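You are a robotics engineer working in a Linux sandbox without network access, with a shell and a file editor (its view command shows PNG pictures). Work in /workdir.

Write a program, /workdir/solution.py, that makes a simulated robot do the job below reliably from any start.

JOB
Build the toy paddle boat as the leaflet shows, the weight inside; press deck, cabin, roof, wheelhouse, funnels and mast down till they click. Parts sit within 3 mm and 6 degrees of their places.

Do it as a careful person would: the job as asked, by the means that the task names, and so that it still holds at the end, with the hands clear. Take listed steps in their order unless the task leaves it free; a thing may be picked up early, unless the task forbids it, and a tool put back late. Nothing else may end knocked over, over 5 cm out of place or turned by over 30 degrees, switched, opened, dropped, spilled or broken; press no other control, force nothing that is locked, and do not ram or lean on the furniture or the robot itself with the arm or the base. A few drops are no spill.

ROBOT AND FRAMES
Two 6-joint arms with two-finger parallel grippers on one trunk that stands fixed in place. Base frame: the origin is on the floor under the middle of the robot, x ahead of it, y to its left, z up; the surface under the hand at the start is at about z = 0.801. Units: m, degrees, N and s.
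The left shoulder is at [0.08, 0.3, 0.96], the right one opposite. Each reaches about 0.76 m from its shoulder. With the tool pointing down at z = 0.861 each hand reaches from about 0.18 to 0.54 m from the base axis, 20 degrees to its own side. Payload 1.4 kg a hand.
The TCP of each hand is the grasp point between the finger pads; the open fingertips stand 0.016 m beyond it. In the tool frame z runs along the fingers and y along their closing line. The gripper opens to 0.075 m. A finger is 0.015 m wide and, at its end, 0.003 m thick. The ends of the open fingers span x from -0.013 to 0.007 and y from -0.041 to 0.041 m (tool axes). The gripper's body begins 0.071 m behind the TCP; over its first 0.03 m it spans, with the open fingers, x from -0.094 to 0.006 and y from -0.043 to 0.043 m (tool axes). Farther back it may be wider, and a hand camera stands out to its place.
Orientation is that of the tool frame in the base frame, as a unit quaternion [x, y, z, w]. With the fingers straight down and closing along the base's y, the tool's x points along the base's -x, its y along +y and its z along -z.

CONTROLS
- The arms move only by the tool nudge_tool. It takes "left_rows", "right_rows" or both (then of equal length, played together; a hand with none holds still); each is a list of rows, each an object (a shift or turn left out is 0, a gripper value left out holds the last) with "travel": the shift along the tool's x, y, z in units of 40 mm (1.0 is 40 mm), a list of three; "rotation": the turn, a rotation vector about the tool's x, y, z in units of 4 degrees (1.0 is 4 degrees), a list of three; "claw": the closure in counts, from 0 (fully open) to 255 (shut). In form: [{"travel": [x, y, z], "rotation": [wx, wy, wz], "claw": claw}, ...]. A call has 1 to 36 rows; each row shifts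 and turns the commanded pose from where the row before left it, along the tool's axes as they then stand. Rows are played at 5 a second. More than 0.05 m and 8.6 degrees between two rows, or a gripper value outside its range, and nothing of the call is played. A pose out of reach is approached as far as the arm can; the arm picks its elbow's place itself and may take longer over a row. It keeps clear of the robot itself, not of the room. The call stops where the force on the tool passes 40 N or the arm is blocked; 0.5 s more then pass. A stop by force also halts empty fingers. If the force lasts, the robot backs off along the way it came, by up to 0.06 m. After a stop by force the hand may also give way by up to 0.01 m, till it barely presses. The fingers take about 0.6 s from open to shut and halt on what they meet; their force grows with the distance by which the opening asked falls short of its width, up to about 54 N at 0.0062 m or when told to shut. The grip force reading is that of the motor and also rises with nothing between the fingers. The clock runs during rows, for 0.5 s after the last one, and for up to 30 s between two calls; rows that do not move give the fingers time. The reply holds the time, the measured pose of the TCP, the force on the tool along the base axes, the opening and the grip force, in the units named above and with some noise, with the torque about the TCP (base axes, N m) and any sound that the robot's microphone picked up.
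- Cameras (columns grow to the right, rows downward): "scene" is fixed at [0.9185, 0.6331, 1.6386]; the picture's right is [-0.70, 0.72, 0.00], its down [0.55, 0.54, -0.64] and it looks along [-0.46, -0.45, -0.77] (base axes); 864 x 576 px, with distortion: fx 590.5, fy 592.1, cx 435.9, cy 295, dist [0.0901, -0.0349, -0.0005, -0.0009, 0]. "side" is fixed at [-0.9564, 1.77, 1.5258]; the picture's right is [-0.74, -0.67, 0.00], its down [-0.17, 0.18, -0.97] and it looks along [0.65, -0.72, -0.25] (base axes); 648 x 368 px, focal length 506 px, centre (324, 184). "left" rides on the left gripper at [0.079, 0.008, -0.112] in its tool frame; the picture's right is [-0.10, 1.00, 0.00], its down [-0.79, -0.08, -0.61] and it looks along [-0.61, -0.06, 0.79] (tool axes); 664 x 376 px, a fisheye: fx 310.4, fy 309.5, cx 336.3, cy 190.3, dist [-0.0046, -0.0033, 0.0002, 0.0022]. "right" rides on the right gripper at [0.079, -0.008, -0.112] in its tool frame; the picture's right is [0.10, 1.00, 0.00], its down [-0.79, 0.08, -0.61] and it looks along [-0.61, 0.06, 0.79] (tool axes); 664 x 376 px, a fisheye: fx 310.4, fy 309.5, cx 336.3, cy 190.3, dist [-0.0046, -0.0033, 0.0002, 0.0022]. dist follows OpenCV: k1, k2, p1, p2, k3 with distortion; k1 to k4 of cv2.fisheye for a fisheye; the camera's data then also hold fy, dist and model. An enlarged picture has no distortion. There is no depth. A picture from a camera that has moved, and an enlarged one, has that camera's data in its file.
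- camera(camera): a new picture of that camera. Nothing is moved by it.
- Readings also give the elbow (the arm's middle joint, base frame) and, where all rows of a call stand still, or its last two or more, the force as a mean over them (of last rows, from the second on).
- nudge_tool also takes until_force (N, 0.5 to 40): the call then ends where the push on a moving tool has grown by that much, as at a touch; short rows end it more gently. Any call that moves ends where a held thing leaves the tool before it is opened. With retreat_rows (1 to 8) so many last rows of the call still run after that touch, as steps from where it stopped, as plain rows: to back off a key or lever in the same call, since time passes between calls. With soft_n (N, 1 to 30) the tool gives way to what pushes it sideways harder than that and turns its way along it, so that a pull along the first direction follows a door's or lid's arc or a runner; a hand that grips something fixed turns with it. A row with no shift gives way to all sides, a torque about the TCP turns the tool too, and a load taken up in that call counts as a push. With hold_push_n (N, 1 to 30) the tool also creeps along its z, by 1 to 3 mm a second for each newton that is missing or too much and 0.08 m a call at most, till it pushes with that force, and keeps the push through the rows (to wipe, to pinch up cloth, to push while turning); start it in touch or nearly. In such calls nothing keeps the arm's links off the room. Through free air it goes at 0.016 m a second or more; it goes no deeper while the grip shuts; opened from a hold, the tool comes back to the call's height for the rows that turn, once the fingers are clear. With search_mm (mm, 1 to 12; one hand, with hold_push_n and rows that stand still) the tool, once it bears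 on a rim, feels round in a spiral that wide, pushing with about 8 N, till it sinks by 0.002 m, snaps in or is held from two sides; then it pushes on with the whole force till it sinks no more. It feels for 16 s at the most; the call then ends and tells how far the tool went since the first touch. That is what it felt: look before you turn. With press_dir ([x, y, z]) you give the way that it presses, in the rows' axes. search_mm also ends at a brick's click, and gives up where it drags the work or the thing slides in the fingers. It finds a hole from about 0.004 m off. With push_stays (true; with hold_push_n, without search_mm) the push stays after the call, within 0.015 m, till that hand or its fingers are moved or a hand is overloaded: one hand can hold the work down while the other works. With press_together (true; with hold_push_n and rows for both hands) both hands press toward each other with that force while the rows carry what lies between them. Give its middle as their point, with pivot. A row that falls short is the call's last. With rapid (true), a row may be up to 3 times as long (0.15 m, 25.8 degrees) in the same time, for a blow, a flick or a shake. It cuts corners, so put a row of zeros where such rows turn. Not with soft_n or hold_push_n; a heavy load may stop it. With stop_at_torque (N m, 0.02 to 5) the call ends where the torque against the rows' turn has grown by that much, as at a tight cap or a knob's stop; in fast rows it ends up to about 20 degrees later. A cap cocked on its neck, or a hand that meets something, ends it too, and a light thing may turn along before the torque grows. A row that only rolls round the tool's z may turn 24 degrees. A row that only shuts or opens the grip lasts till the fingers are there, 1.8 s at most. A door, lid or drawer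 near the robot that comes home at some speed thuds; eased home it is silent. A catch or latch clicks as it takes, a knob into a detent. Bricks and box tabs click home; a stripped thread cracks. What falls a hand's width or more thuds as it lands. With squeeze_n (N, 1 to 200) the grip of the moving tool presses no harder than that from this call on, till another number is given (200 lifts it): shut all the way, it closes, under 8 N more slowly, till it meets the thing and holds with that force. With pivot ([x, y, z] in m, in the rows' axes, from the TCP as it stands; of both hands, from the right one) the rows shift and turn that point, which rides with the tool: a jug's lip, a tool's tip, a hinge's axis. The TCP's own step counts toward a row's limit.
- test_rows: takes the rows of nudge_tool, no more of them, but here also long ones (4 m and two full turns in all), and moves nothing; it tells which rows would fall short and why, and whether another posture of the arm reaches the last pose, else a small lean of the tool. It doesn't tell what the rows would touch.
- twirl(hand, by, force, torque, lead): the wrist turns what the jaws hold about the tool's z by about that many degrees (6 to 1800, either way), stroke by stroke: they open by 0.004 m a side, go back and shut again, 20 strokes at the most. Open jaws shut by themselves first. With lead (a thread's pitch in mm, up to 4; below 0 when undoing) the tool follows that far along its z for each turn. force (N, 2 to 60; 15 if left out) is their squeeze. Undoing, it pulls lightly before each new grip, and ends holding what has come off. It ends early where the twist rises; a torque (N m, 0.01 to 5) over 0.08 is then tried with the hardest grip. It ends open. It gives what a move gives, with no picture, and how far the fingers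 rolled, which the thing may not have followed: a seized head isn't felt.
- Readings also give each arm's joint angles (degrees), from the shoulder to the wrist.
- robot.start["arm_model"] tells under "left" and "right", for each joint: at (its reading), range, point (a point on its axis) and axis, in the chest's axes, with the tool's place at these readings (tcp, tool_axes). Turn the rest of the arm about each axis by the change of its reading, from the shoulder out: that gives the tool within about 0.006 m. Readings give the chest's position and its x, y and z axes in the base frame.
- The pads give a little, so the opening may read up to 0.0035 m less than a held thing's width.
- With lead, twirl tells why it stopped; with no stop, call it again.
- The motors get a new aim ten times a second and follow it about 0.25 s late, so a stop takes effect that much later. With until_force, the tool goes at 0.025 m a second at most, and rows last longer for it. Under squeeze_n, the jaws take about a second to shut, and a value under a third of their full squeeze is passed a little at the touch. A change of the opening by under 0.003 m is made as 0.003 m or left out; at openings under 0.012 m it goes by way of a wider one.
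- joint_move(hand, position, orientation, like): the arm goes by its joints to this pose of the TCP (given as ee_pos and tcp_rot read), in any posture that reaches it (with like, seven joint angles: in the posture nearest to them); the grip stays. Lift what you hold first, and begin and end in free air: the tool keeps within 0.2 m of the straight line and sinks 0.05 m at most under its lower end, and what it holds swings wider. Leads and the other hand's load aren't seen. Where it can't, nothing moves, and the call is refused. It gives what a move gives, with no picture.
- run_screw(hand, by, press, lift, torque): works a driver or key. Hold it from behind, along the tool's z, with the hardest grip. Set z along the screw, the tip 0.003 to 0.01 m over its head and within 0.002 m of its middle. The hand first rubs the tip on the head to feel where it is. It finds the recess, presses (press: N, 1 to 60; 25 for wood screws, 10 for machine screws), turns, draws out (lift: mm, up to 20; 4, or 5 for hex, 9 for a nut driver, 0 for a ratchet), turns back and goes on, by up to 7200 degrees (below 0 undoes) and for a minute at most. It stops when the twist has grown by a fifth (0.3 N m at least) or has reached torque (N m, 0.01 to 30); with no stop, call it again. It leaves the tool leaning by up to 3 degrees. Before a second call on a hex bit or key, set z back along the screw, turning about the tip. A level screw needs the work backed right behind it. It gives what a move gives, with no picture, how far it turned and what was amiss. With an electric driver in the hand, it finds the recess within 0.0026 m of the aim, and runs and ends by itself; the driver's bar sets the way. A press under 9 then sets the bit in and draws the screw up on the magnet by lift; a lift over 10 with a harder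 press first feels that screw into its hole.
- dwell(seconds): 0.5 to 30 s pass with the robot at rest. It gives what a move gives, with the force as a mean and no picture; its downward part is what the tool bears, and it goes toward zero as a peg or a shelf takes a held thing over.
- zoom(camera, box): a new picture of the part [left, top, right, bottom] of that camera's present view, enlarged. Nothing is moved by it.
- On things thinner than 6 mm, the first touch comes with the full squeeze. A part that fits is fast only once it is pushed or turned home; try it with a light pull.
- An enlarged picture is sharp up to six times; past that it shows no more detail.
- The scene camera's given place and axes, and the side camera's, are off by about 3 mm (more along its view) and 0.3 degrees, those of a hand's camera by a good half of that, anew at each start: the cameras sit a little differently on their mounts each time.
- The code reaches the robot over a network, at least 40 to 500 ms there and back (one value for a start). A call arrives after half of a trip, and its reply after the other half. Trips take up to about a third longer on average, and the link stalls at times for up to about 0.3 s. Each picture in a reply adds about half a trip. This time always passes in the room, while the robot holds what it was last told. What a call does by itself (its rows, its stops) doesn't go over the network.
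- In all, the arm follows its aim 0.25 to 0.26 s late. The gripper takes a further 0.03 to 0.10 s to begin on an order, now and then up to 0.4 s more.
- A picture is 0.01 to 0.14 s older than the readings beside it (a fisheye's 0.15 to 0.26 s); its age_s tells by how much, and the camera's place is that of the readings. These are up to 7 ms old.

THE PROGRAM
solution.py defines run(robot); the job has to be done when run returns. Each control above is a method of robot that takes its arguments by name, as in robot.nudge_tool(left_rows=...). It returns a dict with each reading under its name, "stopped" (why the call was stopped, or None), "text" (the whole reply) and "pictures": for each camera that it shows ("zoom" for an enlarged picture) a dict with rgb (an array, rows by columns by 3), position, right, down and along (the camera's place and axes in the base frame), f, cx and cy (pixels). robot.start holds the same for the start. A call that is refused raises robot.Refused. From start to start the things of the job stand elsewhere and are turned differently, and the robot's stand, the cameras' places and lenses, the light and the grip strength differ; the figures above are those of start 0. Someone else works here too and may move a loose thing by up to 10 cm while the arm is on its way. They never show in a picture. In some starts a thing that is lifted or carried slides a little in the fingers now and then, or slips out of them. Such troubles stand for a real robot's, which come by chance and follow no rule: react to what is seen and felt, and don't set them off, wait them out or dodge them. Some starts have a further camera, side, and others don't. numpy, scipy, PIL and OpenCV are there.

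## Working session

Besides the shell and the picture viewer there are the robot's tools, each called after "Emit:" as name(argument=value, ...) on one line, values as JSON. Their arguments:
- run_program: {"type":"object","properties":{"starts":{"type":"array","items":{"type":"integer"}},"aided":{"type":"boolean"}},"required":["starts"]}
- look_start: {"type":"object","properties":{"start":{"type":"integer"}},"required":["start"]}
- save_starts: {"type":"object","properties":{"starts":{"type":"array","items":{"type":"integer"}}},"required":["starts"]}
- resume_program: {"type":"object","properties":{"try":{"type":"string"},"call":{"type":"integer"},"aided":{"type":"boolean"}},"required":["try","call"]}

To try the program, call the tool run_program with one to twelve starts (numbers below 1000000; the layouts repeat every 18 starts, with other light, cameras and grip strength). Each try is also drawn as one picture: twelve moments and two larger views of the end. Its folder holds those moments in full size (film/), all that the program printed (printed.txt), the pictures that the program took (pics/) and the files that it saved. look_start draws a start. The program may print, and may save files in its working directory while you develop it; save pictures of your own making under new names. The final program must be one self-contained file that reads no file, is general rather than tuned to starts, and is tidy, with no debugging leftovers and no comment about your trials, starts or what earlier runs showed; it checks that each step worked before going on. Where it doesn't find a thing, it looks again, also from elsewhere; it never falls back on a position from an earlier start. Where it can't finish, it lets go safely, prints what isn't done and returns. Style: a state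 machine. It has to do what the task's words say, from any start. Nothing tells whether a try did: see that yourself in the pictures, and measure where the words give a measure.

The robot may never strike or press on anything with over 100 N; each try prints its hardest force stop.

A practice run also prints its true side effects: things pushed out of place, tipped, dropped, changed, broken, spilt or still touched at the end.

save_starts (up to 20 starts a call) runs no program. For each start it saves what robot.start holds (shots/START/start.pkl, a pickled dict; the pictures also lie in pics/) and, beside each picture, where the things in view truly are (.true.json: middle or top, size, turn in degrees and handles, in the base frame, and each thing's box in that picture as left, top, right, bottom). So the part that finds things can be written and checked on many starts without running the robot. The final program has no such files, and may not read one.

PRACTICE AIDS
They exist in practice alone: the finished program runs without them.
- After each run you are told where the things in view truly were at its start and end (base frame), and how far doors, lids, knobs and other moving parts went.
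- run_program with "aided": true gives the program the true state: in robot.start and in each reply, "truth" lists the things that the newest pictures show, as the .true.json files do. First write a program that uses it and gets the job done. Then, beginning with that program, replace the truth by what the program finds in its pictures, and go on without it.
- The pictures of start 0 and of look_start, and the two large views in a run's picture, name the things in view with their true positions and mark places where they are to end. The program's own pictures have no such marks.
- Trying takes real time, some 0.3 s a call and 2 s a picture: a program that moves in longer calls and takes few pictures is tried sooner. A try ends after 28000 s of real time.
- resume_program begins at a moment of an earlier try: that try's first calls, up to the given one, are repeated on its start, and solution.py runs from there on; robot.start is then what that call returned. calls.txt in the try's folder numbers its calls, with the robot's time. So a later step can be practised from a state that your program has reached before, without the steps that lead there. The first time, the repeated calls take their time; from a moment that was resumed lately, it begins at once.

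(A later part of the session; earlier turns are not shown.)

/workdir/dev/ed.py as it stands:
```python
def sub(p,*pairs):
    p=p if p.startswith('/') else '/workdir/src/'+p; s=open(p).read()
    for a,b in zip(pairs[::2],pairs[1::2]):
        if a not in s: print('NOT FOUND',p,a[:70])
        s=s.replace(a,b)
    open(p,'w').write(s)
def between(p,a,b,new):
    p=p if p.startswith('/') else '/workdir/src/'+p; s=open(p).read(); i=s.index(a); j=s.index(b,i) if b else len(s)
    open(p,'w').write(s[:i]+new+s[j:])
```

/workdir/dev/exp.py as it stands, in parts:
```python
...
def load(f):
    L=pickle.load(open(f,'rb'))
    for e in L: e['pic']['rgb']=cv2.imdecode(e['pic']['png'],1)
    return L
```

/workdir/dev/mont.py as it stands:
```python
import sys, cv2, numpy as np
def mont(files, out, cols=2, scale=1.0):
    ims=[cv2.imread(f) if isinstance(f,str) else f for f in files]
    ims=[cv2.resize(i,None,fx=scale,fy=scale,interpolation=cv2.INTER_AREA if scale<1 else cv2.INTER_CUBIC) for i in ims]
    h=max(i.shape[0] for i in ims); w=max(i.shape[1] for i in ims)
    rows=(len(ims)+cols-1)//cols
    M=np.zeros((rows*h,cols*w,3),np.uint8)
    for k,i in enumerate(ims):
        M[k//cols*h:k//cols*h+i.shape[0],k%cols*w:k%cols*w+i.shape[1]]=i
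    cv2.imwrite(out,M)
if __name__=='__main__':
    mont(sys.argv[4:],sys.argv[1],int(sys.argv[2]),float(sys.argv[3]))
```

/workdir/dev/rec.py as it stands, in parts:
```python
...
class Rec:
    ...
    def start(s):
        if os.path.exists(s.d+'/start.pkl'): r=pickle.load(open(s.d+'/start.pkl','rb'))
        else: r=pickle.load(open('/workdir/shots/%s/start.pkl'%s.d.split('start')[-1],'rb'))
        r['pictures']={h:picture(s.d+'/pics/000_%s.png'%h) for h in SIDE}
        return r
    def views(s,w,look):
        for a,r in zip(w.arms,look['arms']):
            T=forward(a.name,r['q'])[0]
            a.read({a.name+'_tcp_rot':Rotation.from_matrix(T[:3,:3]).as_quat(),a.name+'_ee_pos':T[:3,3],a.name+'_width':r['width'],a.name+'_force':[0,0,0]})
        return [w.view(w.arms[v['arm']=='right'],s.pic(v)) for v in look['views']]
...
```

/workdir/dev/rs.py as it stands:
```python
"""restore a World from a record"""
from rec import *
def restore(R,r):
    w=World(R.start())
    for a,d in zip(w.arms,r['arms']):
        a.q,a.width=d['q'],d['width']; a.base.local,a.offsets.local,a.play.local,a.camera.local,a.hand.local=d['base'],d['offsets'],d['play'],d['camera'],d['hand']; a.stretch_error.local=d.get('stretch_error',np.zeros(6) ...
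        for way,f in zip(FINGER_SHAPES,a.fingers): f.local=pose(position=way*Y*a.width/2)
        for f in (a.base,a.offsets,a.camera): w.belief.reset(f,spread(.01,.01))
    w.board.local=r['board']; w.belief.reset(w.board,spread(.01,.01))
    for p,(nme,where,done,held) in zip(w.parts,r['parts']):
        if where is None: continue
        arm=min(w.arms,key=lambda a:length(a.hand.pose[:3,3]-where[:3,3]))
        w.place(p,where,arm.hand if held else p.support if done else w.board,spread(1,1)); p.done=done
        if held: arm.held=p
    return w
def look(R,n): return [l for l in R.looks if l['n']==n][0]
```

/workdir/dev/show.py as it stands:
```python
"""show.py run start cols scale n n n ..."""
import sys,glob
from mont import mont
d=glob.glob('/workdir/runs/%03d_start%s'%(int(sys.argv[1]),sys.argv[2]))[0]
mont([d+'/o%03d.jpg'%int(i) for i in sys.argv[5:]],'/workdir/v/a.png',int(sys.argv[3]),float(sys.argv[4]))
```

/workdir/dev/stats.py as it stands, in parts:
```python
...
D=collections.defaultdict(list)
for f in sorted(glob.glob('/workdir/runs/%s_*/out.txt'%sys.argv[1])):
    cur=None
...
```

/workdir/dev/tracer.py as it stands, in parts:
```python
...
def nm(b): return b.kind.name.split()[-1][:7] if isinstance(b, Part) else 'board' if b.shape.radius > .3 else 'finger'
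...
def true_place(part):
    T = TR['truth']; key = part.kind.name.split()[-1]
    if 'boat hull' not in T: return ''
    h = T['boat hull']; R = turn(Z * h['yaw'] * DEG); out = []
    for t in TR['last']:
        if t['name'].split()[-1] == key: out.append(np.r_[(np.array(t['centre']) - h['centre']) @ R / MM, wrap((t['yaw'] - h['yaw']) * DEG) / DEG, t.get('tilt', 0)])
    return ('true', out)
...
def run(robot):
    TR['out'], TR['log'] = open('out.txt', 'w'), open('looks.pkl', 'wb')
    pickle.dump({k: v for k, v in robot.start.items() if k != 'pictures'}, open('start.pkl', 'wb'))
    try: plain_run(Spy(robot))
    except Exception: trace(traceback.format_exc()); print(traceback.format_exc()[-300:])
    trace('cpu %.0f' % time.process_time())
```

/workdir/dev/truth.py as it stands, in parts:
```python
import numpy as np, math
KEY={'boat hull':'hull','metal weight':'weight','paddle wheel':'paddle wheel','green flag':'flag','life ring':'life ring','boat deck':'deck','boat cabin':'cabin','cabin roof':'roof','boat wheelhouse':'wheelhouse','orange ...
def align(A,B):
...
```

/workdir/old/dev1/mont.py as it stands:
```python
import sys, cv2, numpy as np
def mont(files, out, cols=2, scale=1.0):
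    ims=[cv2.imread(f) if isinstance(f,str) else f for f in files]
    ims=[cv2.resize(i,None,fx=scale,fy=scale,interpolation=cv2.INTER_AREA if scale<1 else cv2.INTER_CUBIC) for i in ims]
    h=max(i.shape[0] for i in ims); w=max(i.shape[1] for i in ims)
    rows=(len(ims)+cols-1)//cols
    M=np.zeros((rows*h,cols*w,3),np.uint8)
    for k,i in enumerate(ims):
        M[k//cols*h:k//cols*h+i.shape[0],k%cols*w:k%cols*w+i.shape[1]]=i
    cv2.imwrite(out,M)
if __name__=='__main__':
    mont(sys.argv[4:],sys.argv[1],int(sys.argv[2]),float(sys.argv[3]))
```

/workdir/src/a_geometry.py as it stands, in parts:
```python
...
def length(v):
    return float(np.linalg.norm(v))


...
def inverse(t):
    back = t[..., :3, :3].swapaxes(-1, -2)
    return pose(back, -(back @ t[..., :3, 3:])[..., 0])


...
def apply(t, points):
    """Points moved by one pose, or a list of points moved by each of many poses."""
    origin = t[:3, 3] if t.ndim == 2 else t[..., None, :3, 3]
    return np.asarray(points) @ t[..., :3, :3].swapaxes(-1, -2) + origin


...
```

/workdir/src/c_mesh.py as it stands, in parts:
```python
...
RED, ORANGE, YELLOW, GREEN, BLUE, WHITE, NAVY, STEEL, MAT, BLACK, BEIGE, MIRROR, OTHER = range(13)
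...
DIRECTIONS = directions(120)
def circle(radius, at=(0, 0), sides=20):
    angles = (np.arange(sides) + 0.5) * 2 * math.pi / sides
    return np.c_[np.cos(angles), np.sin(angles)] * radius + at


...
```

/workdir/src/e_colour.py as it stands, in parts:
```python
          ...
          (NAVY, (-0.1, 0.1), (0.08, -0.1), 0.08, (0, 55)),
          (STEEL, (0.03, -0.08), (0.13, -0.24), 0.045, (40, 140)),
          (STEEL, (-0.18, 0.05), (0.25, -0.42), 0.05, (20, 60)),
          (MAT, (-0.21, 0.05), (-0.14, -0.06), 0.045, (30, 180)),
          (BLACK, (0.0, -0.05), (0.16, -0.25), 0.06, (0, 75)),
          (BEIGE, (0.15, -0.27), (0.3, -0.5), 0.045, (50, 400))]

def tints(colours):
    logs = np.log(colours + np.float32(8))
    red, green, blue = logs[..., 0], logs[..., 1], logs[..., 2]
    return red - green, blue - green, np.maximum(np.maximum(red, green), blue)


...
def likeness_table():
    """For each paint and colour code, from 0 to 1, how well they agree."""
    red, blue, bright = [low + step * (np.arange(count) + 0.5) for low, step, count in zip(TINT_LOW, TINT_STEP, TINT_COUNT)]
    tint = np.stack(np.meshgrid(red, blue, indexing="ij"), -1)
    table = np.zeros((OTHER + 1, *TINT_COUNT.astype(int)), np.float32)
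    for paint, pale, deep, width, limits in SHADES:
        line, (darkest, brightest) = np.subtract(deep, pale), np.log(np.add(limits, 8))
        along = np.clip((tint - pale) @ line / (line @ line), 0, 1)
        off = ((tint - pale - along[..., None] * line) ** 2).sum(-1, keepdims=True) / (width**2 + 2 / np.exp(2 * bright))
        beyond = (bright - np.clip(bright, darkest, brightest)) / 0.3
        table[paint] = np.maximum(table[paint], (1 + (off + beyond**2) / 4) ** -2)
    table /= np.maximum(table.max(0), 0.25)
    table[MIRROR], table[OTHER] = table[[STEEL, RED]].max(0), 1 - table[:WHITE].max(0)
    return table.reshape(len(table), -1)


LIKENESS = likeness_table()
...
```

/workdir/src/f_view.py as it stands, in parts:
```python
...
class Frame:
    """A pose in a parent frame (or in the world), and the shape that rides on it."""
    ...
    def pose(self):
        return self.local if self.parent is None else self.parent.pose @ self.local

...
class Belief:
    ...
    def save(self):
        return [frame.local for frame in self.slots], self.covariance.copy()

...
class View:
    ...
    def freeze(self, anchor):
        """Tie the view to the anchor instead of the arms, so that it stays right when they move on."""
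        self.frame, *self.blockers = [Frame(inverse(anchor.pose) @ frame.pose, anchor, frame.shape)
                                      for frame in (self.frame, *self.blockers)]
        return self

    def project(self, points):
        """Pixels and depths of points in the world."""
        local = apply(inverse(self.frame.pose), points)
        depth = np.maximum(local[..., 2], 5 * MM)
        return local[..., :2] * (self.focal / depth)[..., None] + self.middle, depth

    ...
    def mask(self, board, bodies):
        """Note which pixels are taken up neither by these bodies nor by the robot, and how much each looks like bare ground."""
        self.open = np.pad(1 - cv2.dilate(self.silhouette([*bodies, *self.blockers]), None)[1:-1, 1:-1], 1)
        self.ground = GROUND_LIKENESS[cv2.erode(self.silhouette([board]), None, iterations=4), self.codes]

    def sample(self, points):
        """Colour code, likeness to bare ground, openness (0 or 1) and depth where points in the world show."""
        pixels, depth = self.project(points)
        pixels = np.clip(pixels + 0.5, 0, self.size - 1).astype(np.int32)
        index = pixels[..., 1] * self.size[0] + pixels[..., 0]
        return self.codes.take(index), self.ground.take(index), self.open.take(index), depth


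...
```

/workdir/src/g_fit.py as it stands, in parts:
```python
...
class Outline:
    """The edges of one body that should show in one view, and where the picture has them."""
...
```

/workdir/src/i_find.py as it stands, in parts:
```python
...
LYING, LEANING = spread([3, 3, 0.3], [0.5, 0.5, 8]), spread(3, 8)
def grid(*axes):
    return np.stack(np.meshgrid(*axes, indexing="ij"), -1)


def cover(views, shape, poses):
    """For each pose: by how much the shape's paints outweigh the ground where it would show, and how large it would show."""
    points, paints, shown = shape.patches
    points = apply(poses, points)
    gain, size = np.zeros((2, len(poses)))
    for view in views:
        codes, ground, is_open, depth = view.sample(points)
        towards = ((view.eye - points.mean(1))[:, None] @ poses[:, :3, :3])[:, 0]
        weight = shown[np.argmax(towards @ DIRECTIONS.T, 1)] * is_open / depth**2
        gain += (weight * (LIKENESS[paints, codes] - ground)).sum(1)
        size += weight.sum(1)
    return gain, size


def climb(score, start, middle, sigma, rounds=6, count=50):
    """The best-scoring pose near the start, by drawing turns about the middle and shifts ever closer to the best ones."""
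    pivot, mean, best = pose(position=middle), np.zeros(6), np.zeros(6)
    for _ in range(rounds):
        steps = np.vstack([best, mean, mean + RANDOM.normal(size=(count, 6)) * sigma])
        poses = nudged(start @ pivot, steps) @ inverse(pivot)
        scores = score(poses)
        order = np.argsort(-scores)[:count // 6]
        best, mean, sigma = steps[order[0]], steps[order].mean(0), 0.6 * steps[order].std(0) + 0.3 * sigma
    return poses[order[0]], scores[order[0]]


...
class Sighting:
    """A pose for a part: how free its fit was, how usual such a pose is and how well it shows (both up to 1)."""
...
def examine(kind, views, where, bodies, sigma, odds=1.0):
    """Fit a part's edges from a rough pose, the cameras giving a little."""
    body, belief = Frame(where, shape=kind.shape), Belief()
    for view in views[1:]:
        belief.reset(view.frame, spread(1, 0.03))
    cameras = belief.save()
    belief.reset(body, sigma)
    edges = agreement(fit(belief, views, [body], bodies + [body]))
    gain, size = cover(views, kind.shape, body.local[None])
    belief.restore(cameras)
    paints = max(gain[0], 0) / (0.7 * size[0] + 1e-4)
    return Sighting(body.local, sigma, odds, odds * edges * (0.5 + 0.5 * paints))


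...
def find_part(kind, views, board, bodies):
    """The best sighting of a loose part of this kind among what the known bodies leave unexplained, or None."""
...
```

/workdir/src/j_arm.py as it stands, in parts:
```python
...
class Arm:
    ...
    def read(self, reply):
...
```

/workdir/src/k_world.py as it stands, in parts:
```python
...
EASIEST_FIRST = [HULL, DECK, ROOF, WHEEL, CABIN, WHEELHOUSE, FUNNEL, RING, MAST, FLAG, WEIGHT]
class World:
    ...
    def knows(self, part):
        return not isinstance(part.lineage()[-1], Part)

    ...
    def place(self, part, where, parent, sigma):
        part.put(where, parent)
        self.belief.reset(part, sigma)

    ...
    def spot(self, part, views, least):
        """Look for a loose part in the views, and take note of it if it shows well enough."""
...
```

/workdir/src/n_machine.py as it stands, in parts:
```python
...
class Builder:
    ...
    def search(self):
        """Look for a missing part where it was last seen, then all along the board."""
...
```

View /workdir/v/a.png

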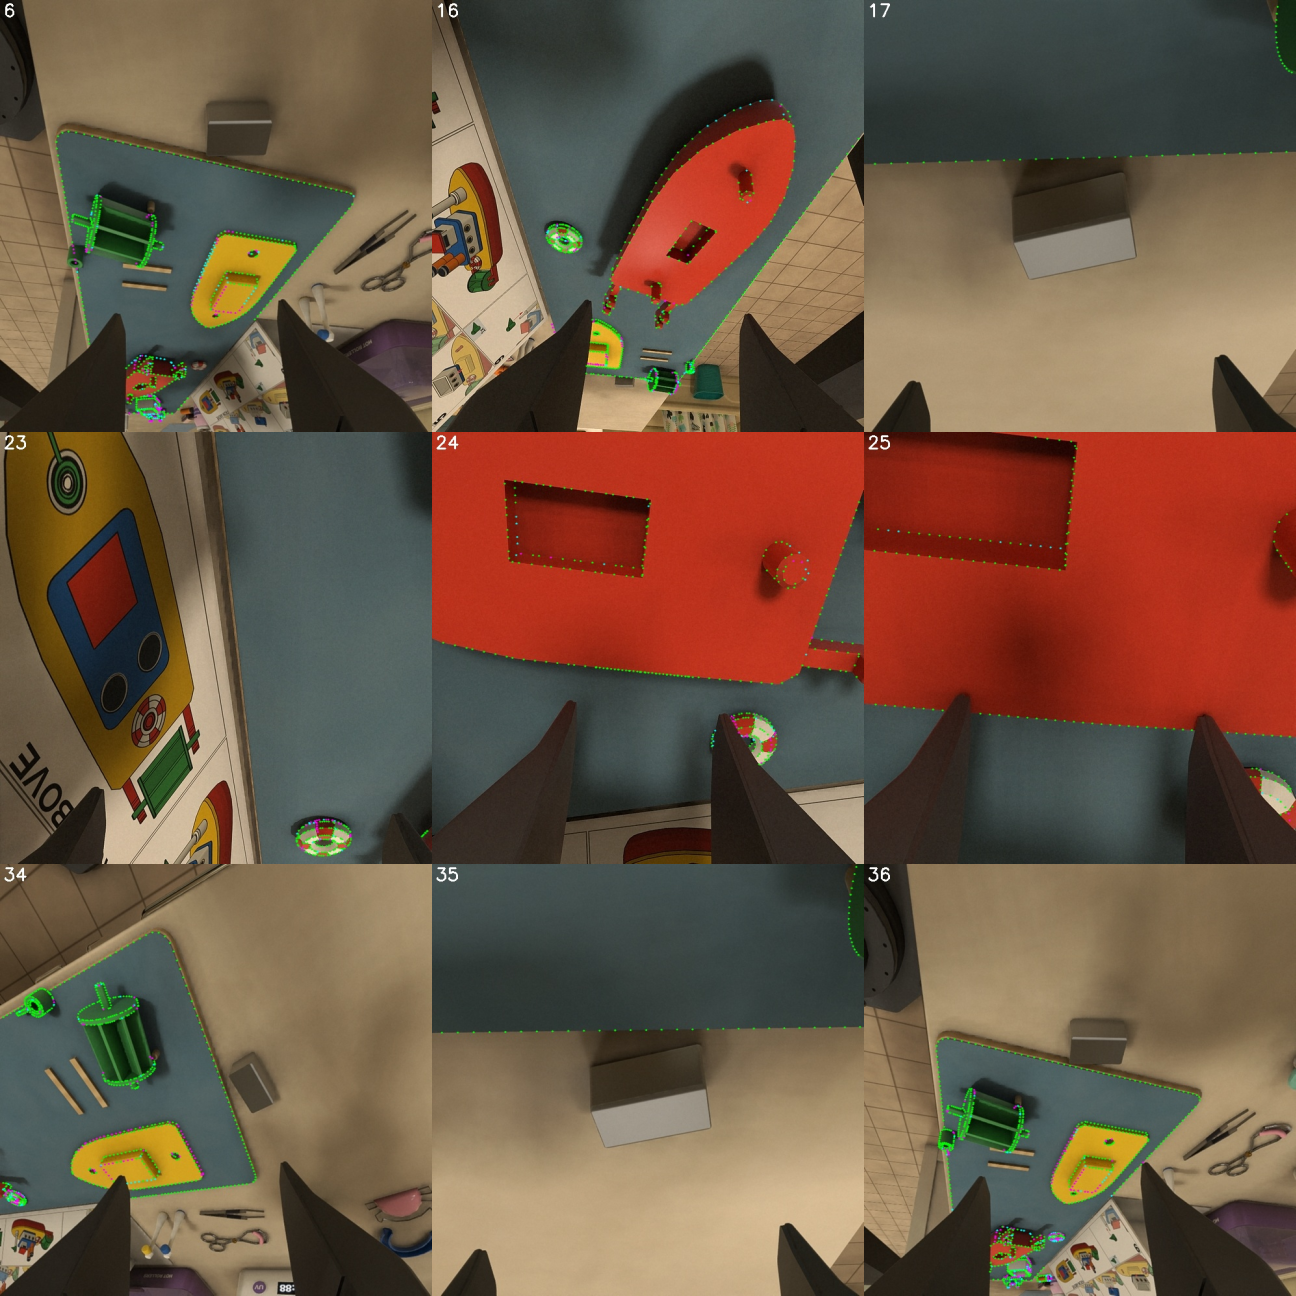

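```bash
cd /workdir; dev/lg 22 53 "c90 p43" " move | aim |opening|CHOOSE|travel|mount|AGAIN" | sed -E 's/look.*(weight [0-9./]+).*/\1/' | grep -v " look " | cut -c1-120 | (head -18; echo ...; tail -16); cd dev; python show.py 22 53 3 0.65 45 46 51 52 85 86
```

```text
 300 c90 p43 spot weight ('0.35', ([-129 , -266.7, -3.2]), ([ 0.3, -0.4, 0.9]))
 305 c92 p44 spot weight ('0.56', ([ -3.6, 454.1, -8.2]), ([0., 0., 1.]))
 305 c92 p44 PLAN weight left cost 6.5 width 40 to hull [29.8 30.5] [56 56.]
 305 c92 p44 FETCH weight
 310 c95 p45 weight 0.59/192
 315 c98 p46 weight 0.65/190
 319 c100 p46 grasp miss [-0.7 -0.8 0.1 -0.1 0.2 -0.5]
 322 c102 p46 FIT weight
 331 c106 p48 weight 0.44/288
 331 c106 p48 in hand [-0.6 -0.2 -2.6 1 1.6 -0.4]
 336 c110 p50 weight 0.57/292
 339 c114 p52 weight 0.55/293
 339 c114 p52 above [ 0.6 0.4 4.5 0.2 -0.2 -0 ]
 342 c115 p52 stir [ 1.3 -0 4.7] [-0.9 2 0.2]
 345 c116 p52 stir [ 1.5 -2.2 5.7] [ 1.5 -1.2 1.3]
 348 c117 p52 stir [ 0.5 -1 5.3] [-0.1 0.2 0.5]
 353 c121 p54 weight 0.48/292
 353 c121 p54 in hand [-0.8 -0.1 -2.9 0.8 1.8 -0.6]
...
```

View /workdir/v/a.png

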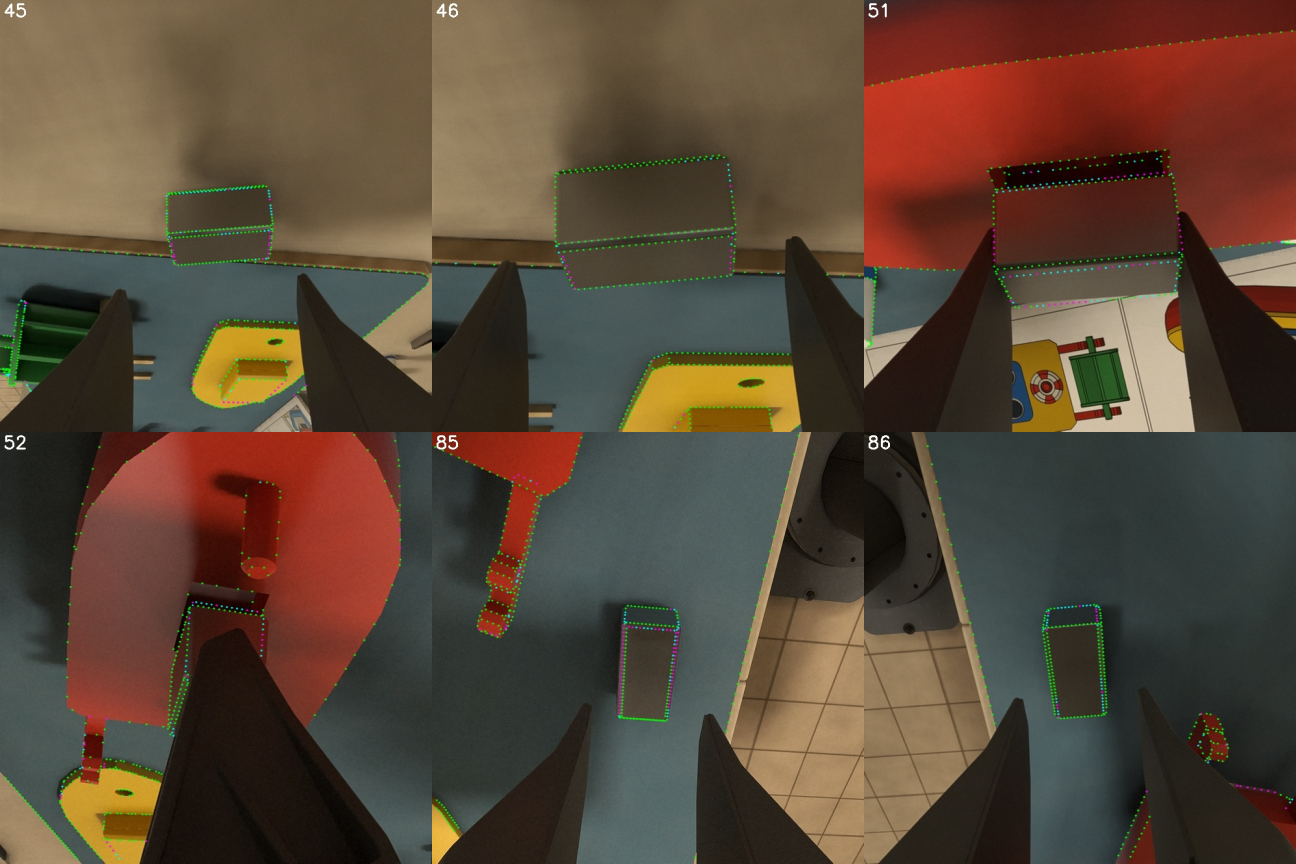

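```bash
cd /workdir/dev; cat > t39.py <<'E'
"""collect close views of the weight: /tmp/weights.pkl"""
from rs import *
import re
out=[]
for d in sorted(glob.glob('/workdir/runs/02[0-9]_*')):
    R=Rec(d)
    for line in open(d+'/out.txt').read().splitlines():
        if 'FIT weight' in line: break
        m=re.search(r'weight (\d\.\d\d)/(\d+)',line)
        if ' look ' in line and m and int(m.group(2))>100:
            n=int(line.split()[2][1:]); l=look(R,n); t=l['truth']['metal weight']
            out.append((d,n,round((t['centre'][2]-l['truth']['boat hull']['centre'][2])*1000),t.get('tilt'),t.get('size')))
pickle.dump(out,open('/tmp/weights.pkl','wb'))
ims=[]
for d,n,z,tilt,size in out:
    if d not in [x[0] for x in out if x[1]>n]:
        R=Rec(d); l=look(R,n); w=restore(R,l); v=R.views(w,l)[0]; p=w.parts[1]
        c,dep=v.project(p.centre); h=int(.03*v.focal/dep); im=cv2.getRectSubPix(v.rgb[:,:,::-1].copy(),(2*h,2*h),tuple(c.tolist()))
        im=np.clip(cv2.resize(im,(300,300),interpolation=cv2.INTER_CUBIC)*1.7,0,255).astype(np.uint8); cv2.putText(im,d.split('start')[1],(5,20),0,.7,(255,255,255),2); ims.append(im)
        print(d[-11:],n,z,tilt,size,p.pose[2,:3].round(1))
cv2.imwrite('/workdir/v/a.png',np.vstack([np.hstack(ims[k:k+5]) for k in range(len(ims)-15,len(ims),5)]))
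E
timeout 200 python t39.py
```

```text
/020_start0 16 -16 0 [0.04, 0.02, 0.022] [0. 0. 1.]
020_start10 12 -16 0 [0.04, 0.02, 0.022] [0. 0. 1.]
/020_start2 17 -16 0 [0.04, 0.02, 0.022] [ 0. -0.  1.]
/020_start6 12 -17 0 [0.04, 0.02, 0.022] [-0. -0.  1.]
/020_start8 17 -16 0 [0.04, 0.02, 0.022] [-0.  0.  1.]
/020_start9 13 -16 0 [0.04, 0.02, 0.022] [-0. -0.  1.]
021_start19 12 -16 0 [0.04, 0.02, 0.022] [ 0. -0.  1.]
021_start22 21 -16 0 [0.04, 0.02, 0.022] [0. 0. 1.]
021_start23 11 -16 0 [0.04, 0.02, 0.022] [-0.  0.  1.]
021_start25 16 -17 0 [0.04, 0.02, 0.022] [-0. -0.  1.]
021_start29 11 -16 0 [0.04, 0.02, 0.022] [-0.  0.  1.]
021_start30 13 -17 0 [0.04, 0.02, 0.022] [-0.  0.  1.]
021_start31 11 -16 0 [0.04, 0.02, 0.022] [0. 0. 1.]
021_start32 11 -17 0 [0.04, 0.02, 0.022] [ 0. -0.  1.]
021_start33 14 -17 0 [0.04, 0.02, 0.022] [0. 0. 1.]
021_start34 10 -16 0 [0.04, 0.02, 0.022] [-0. -0.  1.]
021_start39 12 -17 0 [0.04, 0.02, 0.022] [ 0. -0.  1.]
/021_start6 25 -17 0 [0.04, 0.02, 0.022] [-0. -0.  1.]
022_start36 14 -17 0 [0.04, 0.02, 0.022] [0. 0. 1.]
022_start37 22 -16 0 [0.04, 0.02, 0.022] [ 0. -0.  1.]
022_start38 14 -17 0 [0.04, 0.02, 0.022] [0. 0. 1.]
022_start40 13 -16 0 [0.04, 0.02, 0.022] [0. 0. 1.]
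022_start41 11 -17 0 [0.04, 0.02, 0.022] [-0.  0.  1.]
022_start42 13 -17 0 [0.04, 0.02, 0.022] [-0. -0.  1.]
022_start43 15 -16 0 [0.04, 0.02, 0.022] [-0. -0.  1.]
022_start44 16 -17 0 [0.04, 0.02, 0.022] [ 0. -0.  1.]
022_start45 10 -16 0 [0.04, 0.02, 0.022] [-0. -0.  1.]
022_start46 10 -16 0 [0.04, 0.02, 0.022] [0. 0. 1.]
022_start47 11 -16 0 [0.04, 0.02, 0.022] [-0.  0.  1.]
022_start53 46 -26 90 [0.04, 0.02, 0.022] [-0. -0.  1.]
```

View /workdir/v/a.png

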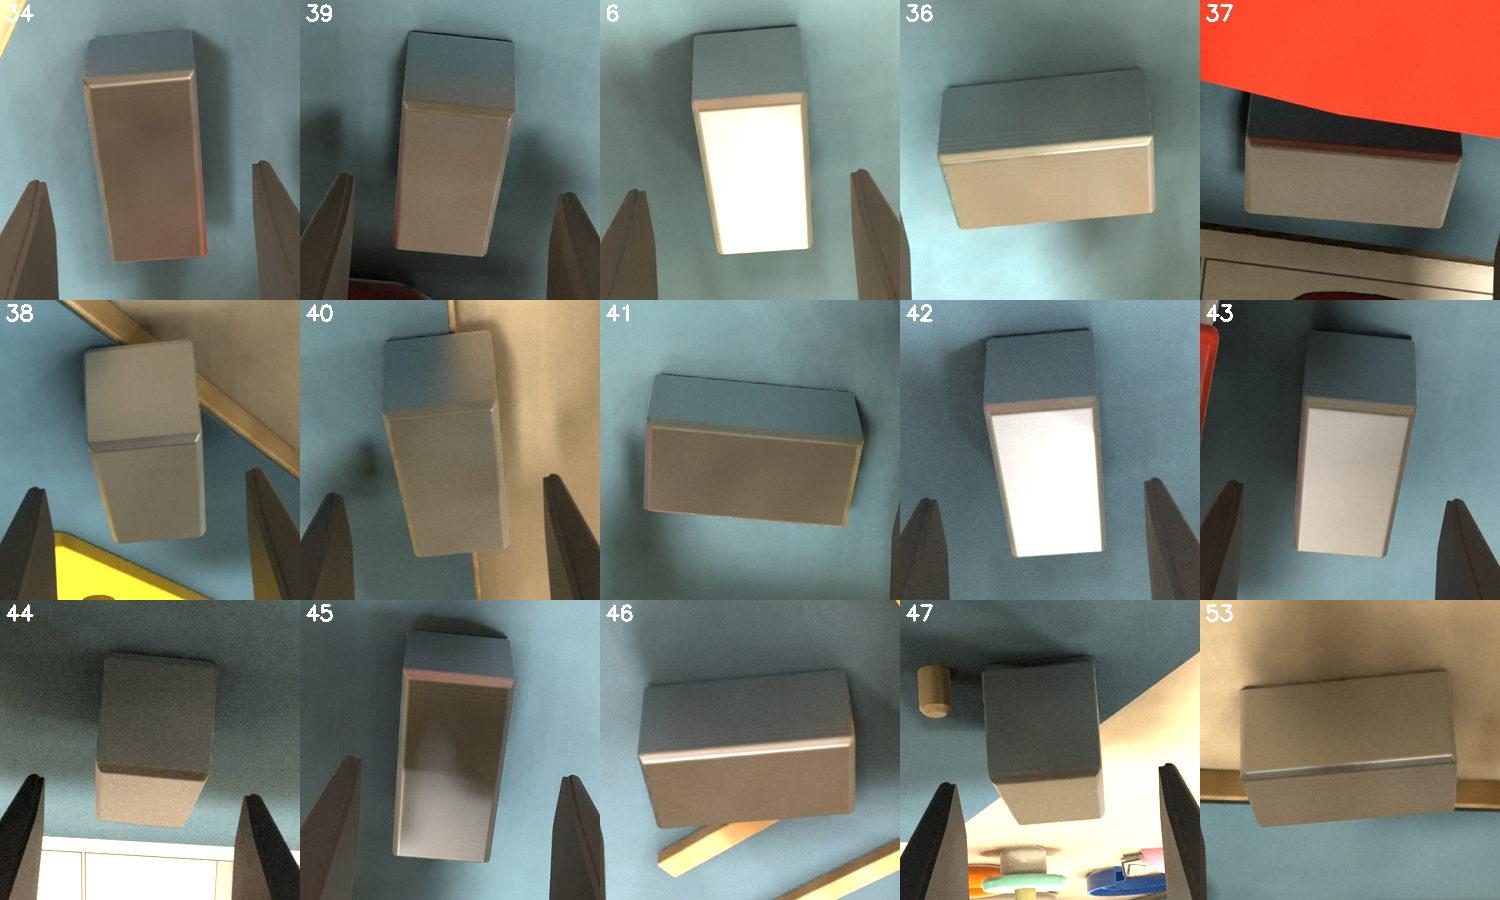

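```bash
cd /workdir; sed -n '/^class Shape/,$p' src/c_mesh.py | sed -n '/def patches/,/def cast/p' | head -30; grep -n "DIRECTIONS =\|RED, " src/c_mesh.py; cd dev; cat > t40.py <<'E'
"""weight (or other part) spotting in survey views: true quality vs best phantom. t40.py half [index]"""
from rs import *
import re
half=int(sys.argv[1]); k=int(sys.argv[2]) if sys.argv[2:] else 1; T=[];P=[]; tops=[]
for d in sorted(glob.glob('/workdir/runs/02[0-2]_*'))[half::2]:
    R=Rec(d); name=nm(World(R.start()).parts[k]); txt=open(d+'/out.txt').read()
    m=re.search(r' p(\d+) FETCH '+name+r'[\s\S]*? p(\d+) +grasp miss',txt); n1=int(re.search(r' p(\d+) FETCH',txt).group(1))
    if not m: continue
    ref=look(R,int(m.group(2)))
    if ref['parts'][k][1] is None: continue
    true=inverse(ref['board'])@ref['parts'][k][1]; row=[]; ph=[]
    for l in [l for l in R.looks if 4<l['n']<=min(n1,18)]:
        w=restore(R,l); V=[v.freeze(w.board) for v in R.views(w,l)]; part=w.parts[k]
        for p,r in zip(w.parts,look(R,n1)['parts']):
            if r[1] is not None and not w.knows(p) and EASIEST_FIRST.index(p.kind)<=EASIEST_FIRST.index(part.kind): w.place(p,w.board.pose@inverse(look(R,n1)['board'])@r[1],w.board,LYING)
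        w.place(part,w.board.pose@true,w.board,LYING); where=part.pose
        key=[t for t in l['truth'] if t.split()[-1][:7]==name]
        if key and length(np.subtract(l['truth'][key[0]]['centre'],ref['truth'][key[0]]['centre']))>.004: continue
        s=find_part(part.kind,V,w.board,[w.board,*w.fixtures,*w.known]); ph.append(s.quality if s else 0)
        V[0].mask(w.board,[b for b in w.known if b is not part])
        if V[0].sample(apply(part.pose,part.shape.corners))[2].all() and length(V[0].eye-part.centre)<.42:
            s=w.spot(part,V,0); row.append(s.quality*(1 if length(part.centre-apply(where,part.shape.centre))<.008 else -1) if s else 0)
            c=V[0].project(apply(where,part.shape.centre)+Z*.0105)[0].astype(int); tops.append(np.array(tints((V[0].rgb[c[1]-2:c[1]+3,c[0]-2:c[0]+3]*V[0].gain).mean((0,1)))))
    T+=row; P+=ph
    if min(row,default=1)<.45 or max(ph,default=0)>.33: print(d[-11:],np.array(row),np.array(ph))
print('true',len(T),np.percentile(T,[0,5,10,25,50]),'phantom',len(P),np.percentile(P,[50,75,90,97,100]),'cpu %.0f'%time.process_time())
np.save('/tmp/tops%d.npy'%half,tops)
E
cat > both <<'E'
#!/bin/bash
s=$1; shift; cd /workdir/dev; (timeout 550 python $s 0 "$@" > /tmp/o0 2>&1 &  timeout 550 python $s 1 "$@" > /tmp/o1 2>&1; wait); cat /tmp/o0 /tmp/o1
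E
chmod +x both; ./both t40.py; python -c "
import numpy as np; np.set_printoptions(precision=2,suppress=True,linewidth=170)
t=np.vstack([np.load('/tmp/tops%d.npy'%h) for h in (0,1)]); t[:,2]=np.exp(t[:,2])-8; t=t[np.argsort(t[:,1])]; print(t[::3].T)"
```

```text
    def patches(self):
        """Points of equal area with their paints, and how much of each shows from each of DIRECTIONS."""
        points, faces = self.scatter(300)
        shown = np.maximum(DIRECTIONS @ self.normals[faces].T, 0)
        for eye, row in zip(self.centre + 8 * self.radius * DIRECTIONS, shown):
            row[row > 0] *= self.cast(eye, points[row > 0] - eye)[0] > 0.9998
        return points, self.paints[faces], shown * self.areas.sum() / len(points)

    @cached_property
    def planes(self):
        """The planes round each piece's convex hull, one piece after the other, and where each piece begins."""
        planes = [np.unique(ConvexHull(piece).equations.round(5), axis=0)
                  for piece in self.pieces if np.linalg.matrix_rank(piece - piece[0], 1e-6) == 3]
        return np.vstack(planes).astype(np.float32), np.cumsum([0] + [len(p) for p in planes[:-1]])

    def gap(self, points):
        """Roughly how far the nearest of the points is from the shape; below zero inside it."""
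        low, high = self.corners.min(0) - FAR, self.corners.max(0) + FAR
        points = points[((points > low) & (points < high)).all(1)].astype(np.float32)
        planes, starts = self.planes
        heights = planes[:, :3] @ points.T + planes[:, 3:]
        return float(min(piece.max(0).min(initial=FAR) for piece in np.split(heights, starts[1:])))

    def cast(self, origin, rays):
8:RED, ORANGE, YELLOW, GREEN, BLUE, WHITE, NAVY, STEEL, MAT, BLACK, BEIGE, MIRROR, OTHER = range(13)
19:DIRECTIONS = directions(120)
/020_start0 [0.49 0.5  0.59] [0.27 0.3  0.35 0.33 0.06 0.56]
/020_start2 [ 0.75 -0.54 -0.55] [0.36 0.33 0.33 0.35 0.29 0.44 0.28 0.44 0.2  0.37 0.37]
/020_start8 [0.57 0.57] [0.32 0.31 0.34 0.37 0.24 0.19 0.16]
021_start19 [] [0.34 0.24 0.41 0.27 0.18 0.12]
021_start23 [0.66] [0.37 0.28 0.3  0.28 0.31]
021_start29 [0.62] [0.34 0.34 0.36 0.36 0.  ]
021_start31 [0.7] [0.36 0.31 0.22 0.29 0.3 ]
021_start33 [0.52] [0.31 0.35 0.38 0.37]
021_start39 [0.63 0.58] [0.33 0.25 0.33 0.34 0.17 0.31]
022_start36 [0.55 0.53] [0.31 0.38 0.26 0.38]
022_start38 [0.68] [0.35 0.26 0.32 0.37 0.26 0.17 0.24 0.31]
022_start41 [0.68] [0.34 0.22 0.32 0.3  0.21]
022_start43 [] [0.34 0.26 0.32 0.33 0.11]
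022_start45 [0.65] [0.36 0.34 0.29 0.44]
022_start47 [0.69] [0.36 0.33 0.34 0.26 0.  ]
true 20 [-0.55 -0.54  0.38  0.53  0.58] phantom 86 [0.32 0.35 0.37 0.44 0.56] cpu 74
/020_start9 [0.41 0.63] [0.3  0.46 0.23 0.29 0.32 0.07 0.1 ]
021_start22 [ 0.54 -0.44  0.56] [0.28 0.36 0.28 0.32 0.12 0.04 0.3  0.25 0.22 0.18 0.28 0.39 0.31 0.34]
021_start25 [0.58] [0.46 0.33 0.33 0.33 0.23 0.26]
021_start30 [0.57] [0.35 0.24 0.37 0.3  0.14 0.28 0.39]
021_start32 [0.51 0.62] [0.2  0.39 0.19 0.25 0.23]
021_start34 [0.65] [0.3  0.33 0.3  0.33]
/021_start6 [0.58 0.48 0.58 0.5  0.65] [0.25 0.31 0.36 0.31 0.21 0.26 0.51 0.32 0.23 0.33 0.3  0.46 0.24 0.45]
022_start37 [-0.32] [0.32 0.31 0.32 0.33 0.35 0.   0.   0.19 0.3  0.09 0.24 0.24 0.36 0.3 ]
022_start40 [ 0.54 -0.3   0.61] [0.32 0.37 0.29 0.35 0.14 0.1  0.35]
022_start42 [0.41 0.39 0.62] [0.22 0.34 0.25 0.42 0.22 0.   0.16]
022_start44 [0.4  0.53] [0.51 0.31 0.32 0.38 0.12 0.03]
022_start46 [0.64] [0.35 0.32 0.38 0.29]
022_start53 [-0.3   0.38] [0.41 0.34 0.31 0.39 0.19 0.31 0.47 0.34 0.24 0.3  0.18 0.3  0.17 0.15]
true 31 [-0.44 -0.31 -0.3   0.41  0.54] phantom 121 [0.3  0.33 0.39 0.46 0.51] cpu 103
[[  0.16   0.14   0.12   0.12   0.13   0.12   0.13   0.12   0.12   0.09   0.09   0.1    0.1    0.04   0.05   0.03   0.03]
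 [ -0.28  -0.25  -0.24  -0.23  -0.23  -0.22  -0.21  -0.19  -0.19  -0.16  -0.16  -0.12  -0.12  -0.1   -0.09  -0.07  -0.06]
 [ 78.65  65.47  87.98  88.38  74.85  59.48  55.19 104.86 105.44  93.11  79.61 111.55 127.91 154.04 152.96 170.6  201.68]]
```

```bash
cd /workdir; cat > /tmp/e.py <<'E'
import sys; sys.path.insert(0,'/workdir/dev'); from ed import *
between('i_find.py','def cover(','def climb','''def cover(views, shape, poses):
    """For each pose: by how much the shape's paints outweigh the ground, how much of it would show, and how much is hidden.

    Of steel only the top counts, since its sides mirror the ground.
    """
    points, paints, shown = shape.patches
    points = apply(poses, points)
    telling = np.where(paints == STEEL, shown[np.argmax(poses[:, 2, :3] @ DIRECTIONS.T, 1)] > 0.5 * shown.max(), 1)
    gain, size, hidden = np.zeros((3, len(poses)))
    for view in views:
        codes, ground, is_open, depth = view.sample(points)
        towards = ((view.eye - points.mean(1))[:, None] @ poses[:, :3, :3])[:, 0]
        weight = shown[np.argmax(towards @ DIRECTIONS.T, 1)] * telling / depth**2
        gain += (weight * is_open * (LIKENESS[paints, codes] - ground)).sum(1)
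        size += (weight * is_open).sum(1)
        hidden += (weight * (1 - is_open)).sum(1)
    return gain, size, hidden


''')
sub('i_find.py','''    gain, size = cover(views, kind.shape, body.local[None])
    belief.restore(cameras)
    paints = max(gain[0], 0) / (0.7 * size[0] + 1e-4)
    return Sighting(body.local, sigma, odds, odds * edges * (0.5 + 0.5 * paints))''','''    gain, size, hidden = np.ravel(cover(views, kind.shape, body.local[None]))
    belief.restore(cameras)
    paints, in_sight = max(gain / (0.7 * size + 1e-4), -0.5), min(1, 1.5 * size / (hidden + 1e-9))
    return Sighting(body.local, sigma, odds, odds * in_sight * edges * (0.5 + 0.5 * paints))''')
sub('e_colour.py','''          (STEEL, (0.03, -0.08), (0.13, -0.24), 0.045, (40, 140)),
          (STEEL, (-0.18, 0.05), (0.25, -0.42), 0.05, (20, 60)),
''','''          (STEEL, (0.08, -0.12), (0.135, -0.24), 0.04, (42, 140)),
          (STEEL, (0.01, 0.0), (0.08, -0.12), 0.04, (90, 400)),
''','''    table /= np.maximum(table.max(0), 0.25)
    table[MIRROR], table[OTHER] = table[[STEEL, RED]].max(0), 1 - table[:WHITE].max(0)''','''    table /= np.maximum(table[:MIRROR].max(0), 0.25)
    table[MIRROR], table[OTHER] = np.minimum(table[[MIRROR, STEEL, RED]].max(0), 1), 1 - table[:WHITE].max(0)''',
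'''0.045, (50, 400))]''','''0.045, (50, 400)),
          (MIRROR, (-0.18, 0.05), (0.25, -0.42), 0.05, (20, 75))]''')
E
python /tmp/e.py; cd dev; ./both t40.py; cat > t0.py <<'E'
from rs import *
T=[]
for d in sorted(glob.glob('/workdir/runs/02[0-2]_*')):
    R=Rec(d); l=look(R,6); w=restore(R,l); v=R.views(w,l)[0]; v.mask(w.board,w.known)
    P=apply(w.board.pose,grid(np.arange(-.08,.1,.02),np.arange(.45,.52,.02),[-.008]).reshape(-1,3)); P=P[v.sample(P)[2]>0]; c=v.project(P)[0].astype(int)
    t=np.array(tints(cv2.blur(v.rgb,(3,3))[c[:,1],c[:,0]]*v.gain)); T.append(np.r_[np.percentile(t[0],[10,90]),np.percentile(t[1],[90,10])])
print(np.array(T).T)
E
timeout 100 python t0.py
```

```text
/020_start2 [ 0.45 -0.63 -0.68] [0.27 0.36 0.43 0.32 0.27 0.34 0.24 0.4  0.22 0.34 0.25]
/020_start8 [0.69 0.68] [0.49 0.37 0.29 0.38 0.   0.   0.  ]
021_start19 [] [0.29 0.27 0.5  0.33 0.06 0.  ]
021_start23 [0.65] [0.35 0.28 0.29 0.33 0.  ]
021_start29 [0.62] [0.23 0.3  0.36 0.39 0.  ]
021_start31 [0.66] [0.31 0.35 0.21 0.36 0.34]
021_start33 [0.56] [0.24 0.33 0.37 0.27]
021_start39 [0.77 0.69] [0.44 0.28 0.32 0.36 0.   0.29]
022_start36 [0.6  0.62] [0.29 0.33 0.27 0.34]
022_start38 [-0.38] [0.34 0.32 0.33 0.34 0.16 0.18 0.   0.24]
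022_start41 [0.65] [0.32 0.32 0.28 0.37 0.  ]
022_start43 [] [0.54 0.3  0.29 0.3  0.23]
true 20 [-0.68 -0.63 -0.4   0.55  0.63] phantom 86 [0.3  0.34 0.37 0.46 0.54] cpu 63
020_start10 [0.72] [0.19 0.37 0.29 0.23 0.24 0.08]
/020_start6 [0.64 0.63 0.72] [0.29 0.31 0.32 0.35 0.   0.  ]
/020_start9 [0.43 0.62] [0.32 0.46 0.24 0.09 0.23 0.   0.  ]
021_start22 [ 0.58 -0.55  0.61] [0.26 0.34 0.33 0.39 0.   0.08 0.35 0.   0.5  0.2  0.25 0.2  0.26 0.34]
021_start25 [0.69] [0.57 0.32 0.24 0.35 0.29 0.  ]
021_start30 [0.57] [0.26 0.37 0.27 0.36 0.   0.25 0.32]
021_start32 [0.67 0.8 ] [0.26 0.33 0.24 0.36 0.  ]
021_start34 [0.77] [0.28 0.3  0.45 0.36]
/021_start6 [0.63 0.64 0.7  0.74 0.68] [0.32 0.39 0.33 0.29 0.   0.22 0.16 0.31 0.3  0.31 0.34 0.27 0.29 0.24]
022_start37 [0.73] [0.26 0.31 0.46 0.38 0.3  0.   0.   0.23 0.37 0.26 0.32 0.29 0.33 0.36]
022_start40 [ 0.61 -0.52  0.63] [0.25 0.27 0.27 0.39 0.   0.1  0.33]
022_start44 [0.55 0.64] [0.52 0.29 0.34 0.34 0.   0.  ]
022_start53 [-0.35  0.64] [0.37 0.35 0.4  0.3  0.   0.37 0.26 0.31 0.25 0.31 0.   0.26 0.17 0.26]
true 31 [-0.55 -0.44  0.43  0.58  0.63] phantom 121 [0.29 0.33 0.37 0.46 0.57] cpu 85
[[ 0.15  0.15  0.15  0.13  0.15  0.13  0.14  0.16  0.15  0.15  0.17  0.13  0.13  0.13  0.13  0.12  0.13  0.13  0.14  0.14  0.15  0.15  0.14  0.12  0.14  0.15  0.13
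   0.14  0.14  0.15]
 [ 0.2   0.18  0.19  0.14  0.19  0.17  0.16  0.18  0.18  0.18  0.19  0.16  0.17  0.14  0.15  0.13  0.14  0.14  0.19  0.16  0.18  0.18  0.18  0.14  0.17  0.17  0.17
   0.16  0.16  0.19]
 [-0.27 -0.29 -0.27 -0.22 -0.28 -0.25 -0.26 -0.28 -0.28 -0.27 -0.28 -0.26 -0.27 -0.24 -0.24 -0.24 -0.22 -0.22 -0.27 -0.26 -0.27 -0.28 -0.27 -0.24 -0.27 -0.26 -0.25
  -0.27 -0.29 -0.26]
 [-0.33 -0.32 -0.3  -0.26 -0.3  -0.3  -0.29 -0.31 -0.31 -0.29 -0.3  -0.29 -0.3  -0.28 -0.27 -0.26 -0.25 -0.26 -0.32 -0.29 -0.29 -0.3  -0.3  -0.28 -0.29 -0.31 -0.3
  -0.31 -0.3  -0.31]]
```

```bash
cd /workdir/dev; python - <<'E'
from ed import *
sub('/workdir/dev/t40.py',"ph.append(s.quality if s else 0)","ph.append(s.quality if s else 0)\n        if s and s.quality>.4: crop(V[0],part,s.pose,'P%.2f'%s.quality)",
"if s else 0)\n            c=","if s else 0)\n            if row[-1]<.5: crop(V[0],part,part.pose,'T%.2f'%row[-1],where)\n            c=",
"for d in sorted(","""ims=[]
def crop(v,part,T,txt,at=None):
    im=np.clip(v.rgb[:,:,::-1]*1.5,0,255).astype(np.uint8).copy(); b=Frame(T,shape=part.shape)
    c,dep=v.project(apply(T if at is None else at,part.shape.centre)); h=int(2.2*part.shape.radius*v.focal/dep)
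    im=cv2.resize(cv2.getRectSubPix(im,(2*h,2*h),tuple(np.clip(c,0,v.size-1).tolist())),(240,240),interpolation=cv2.INTER_CUBIC)
    for p in (Outline(v,b,[b]).place()[0]-np.clip(c,0,v.size-1))*120/h+120: cv2.circle(im,tuple(p.astype(int).tolist()),1,(0,255,0),-1)
    cv2.putText(im,txt+' '+d.split('start')[1],(5,20),0,.6,(255,255,255),2); ims.append(im); np.save('/tmp/ims%d.npy'%half,ims)
np.save('/tmp/ims%d.npy'%half,np.zeros((0,240,240,3),np.uint8))
for d in sorted(""")
E
cat > tile.py <<'E'
import numpy as np,cv2
I=list(np.concatenate([np.load('/tmp/ims%d.npy'%h) for h in (0,1)]))[:24]; I+=[I[0]*0]*(-len(I)%6)
cv2.imwrite('/workdir/v/a.png',np.vstack([np.hstack(I[k:k+6]) for k in range(0,len(I),6)]))
E
./both t40.py | grep true; python tile.py
```

```text
true 20 [-0.68 -0.63 -0.4   0.55  0.63] phantom 86 [0.3  0.34 0.37 0.46 0.54] cpu 61
true 31 [-0.55 -0.44  0.43  0.58  0.63] phantom 121 [0.29 0.33 0.37 0.46 0.57] cpu 83
```

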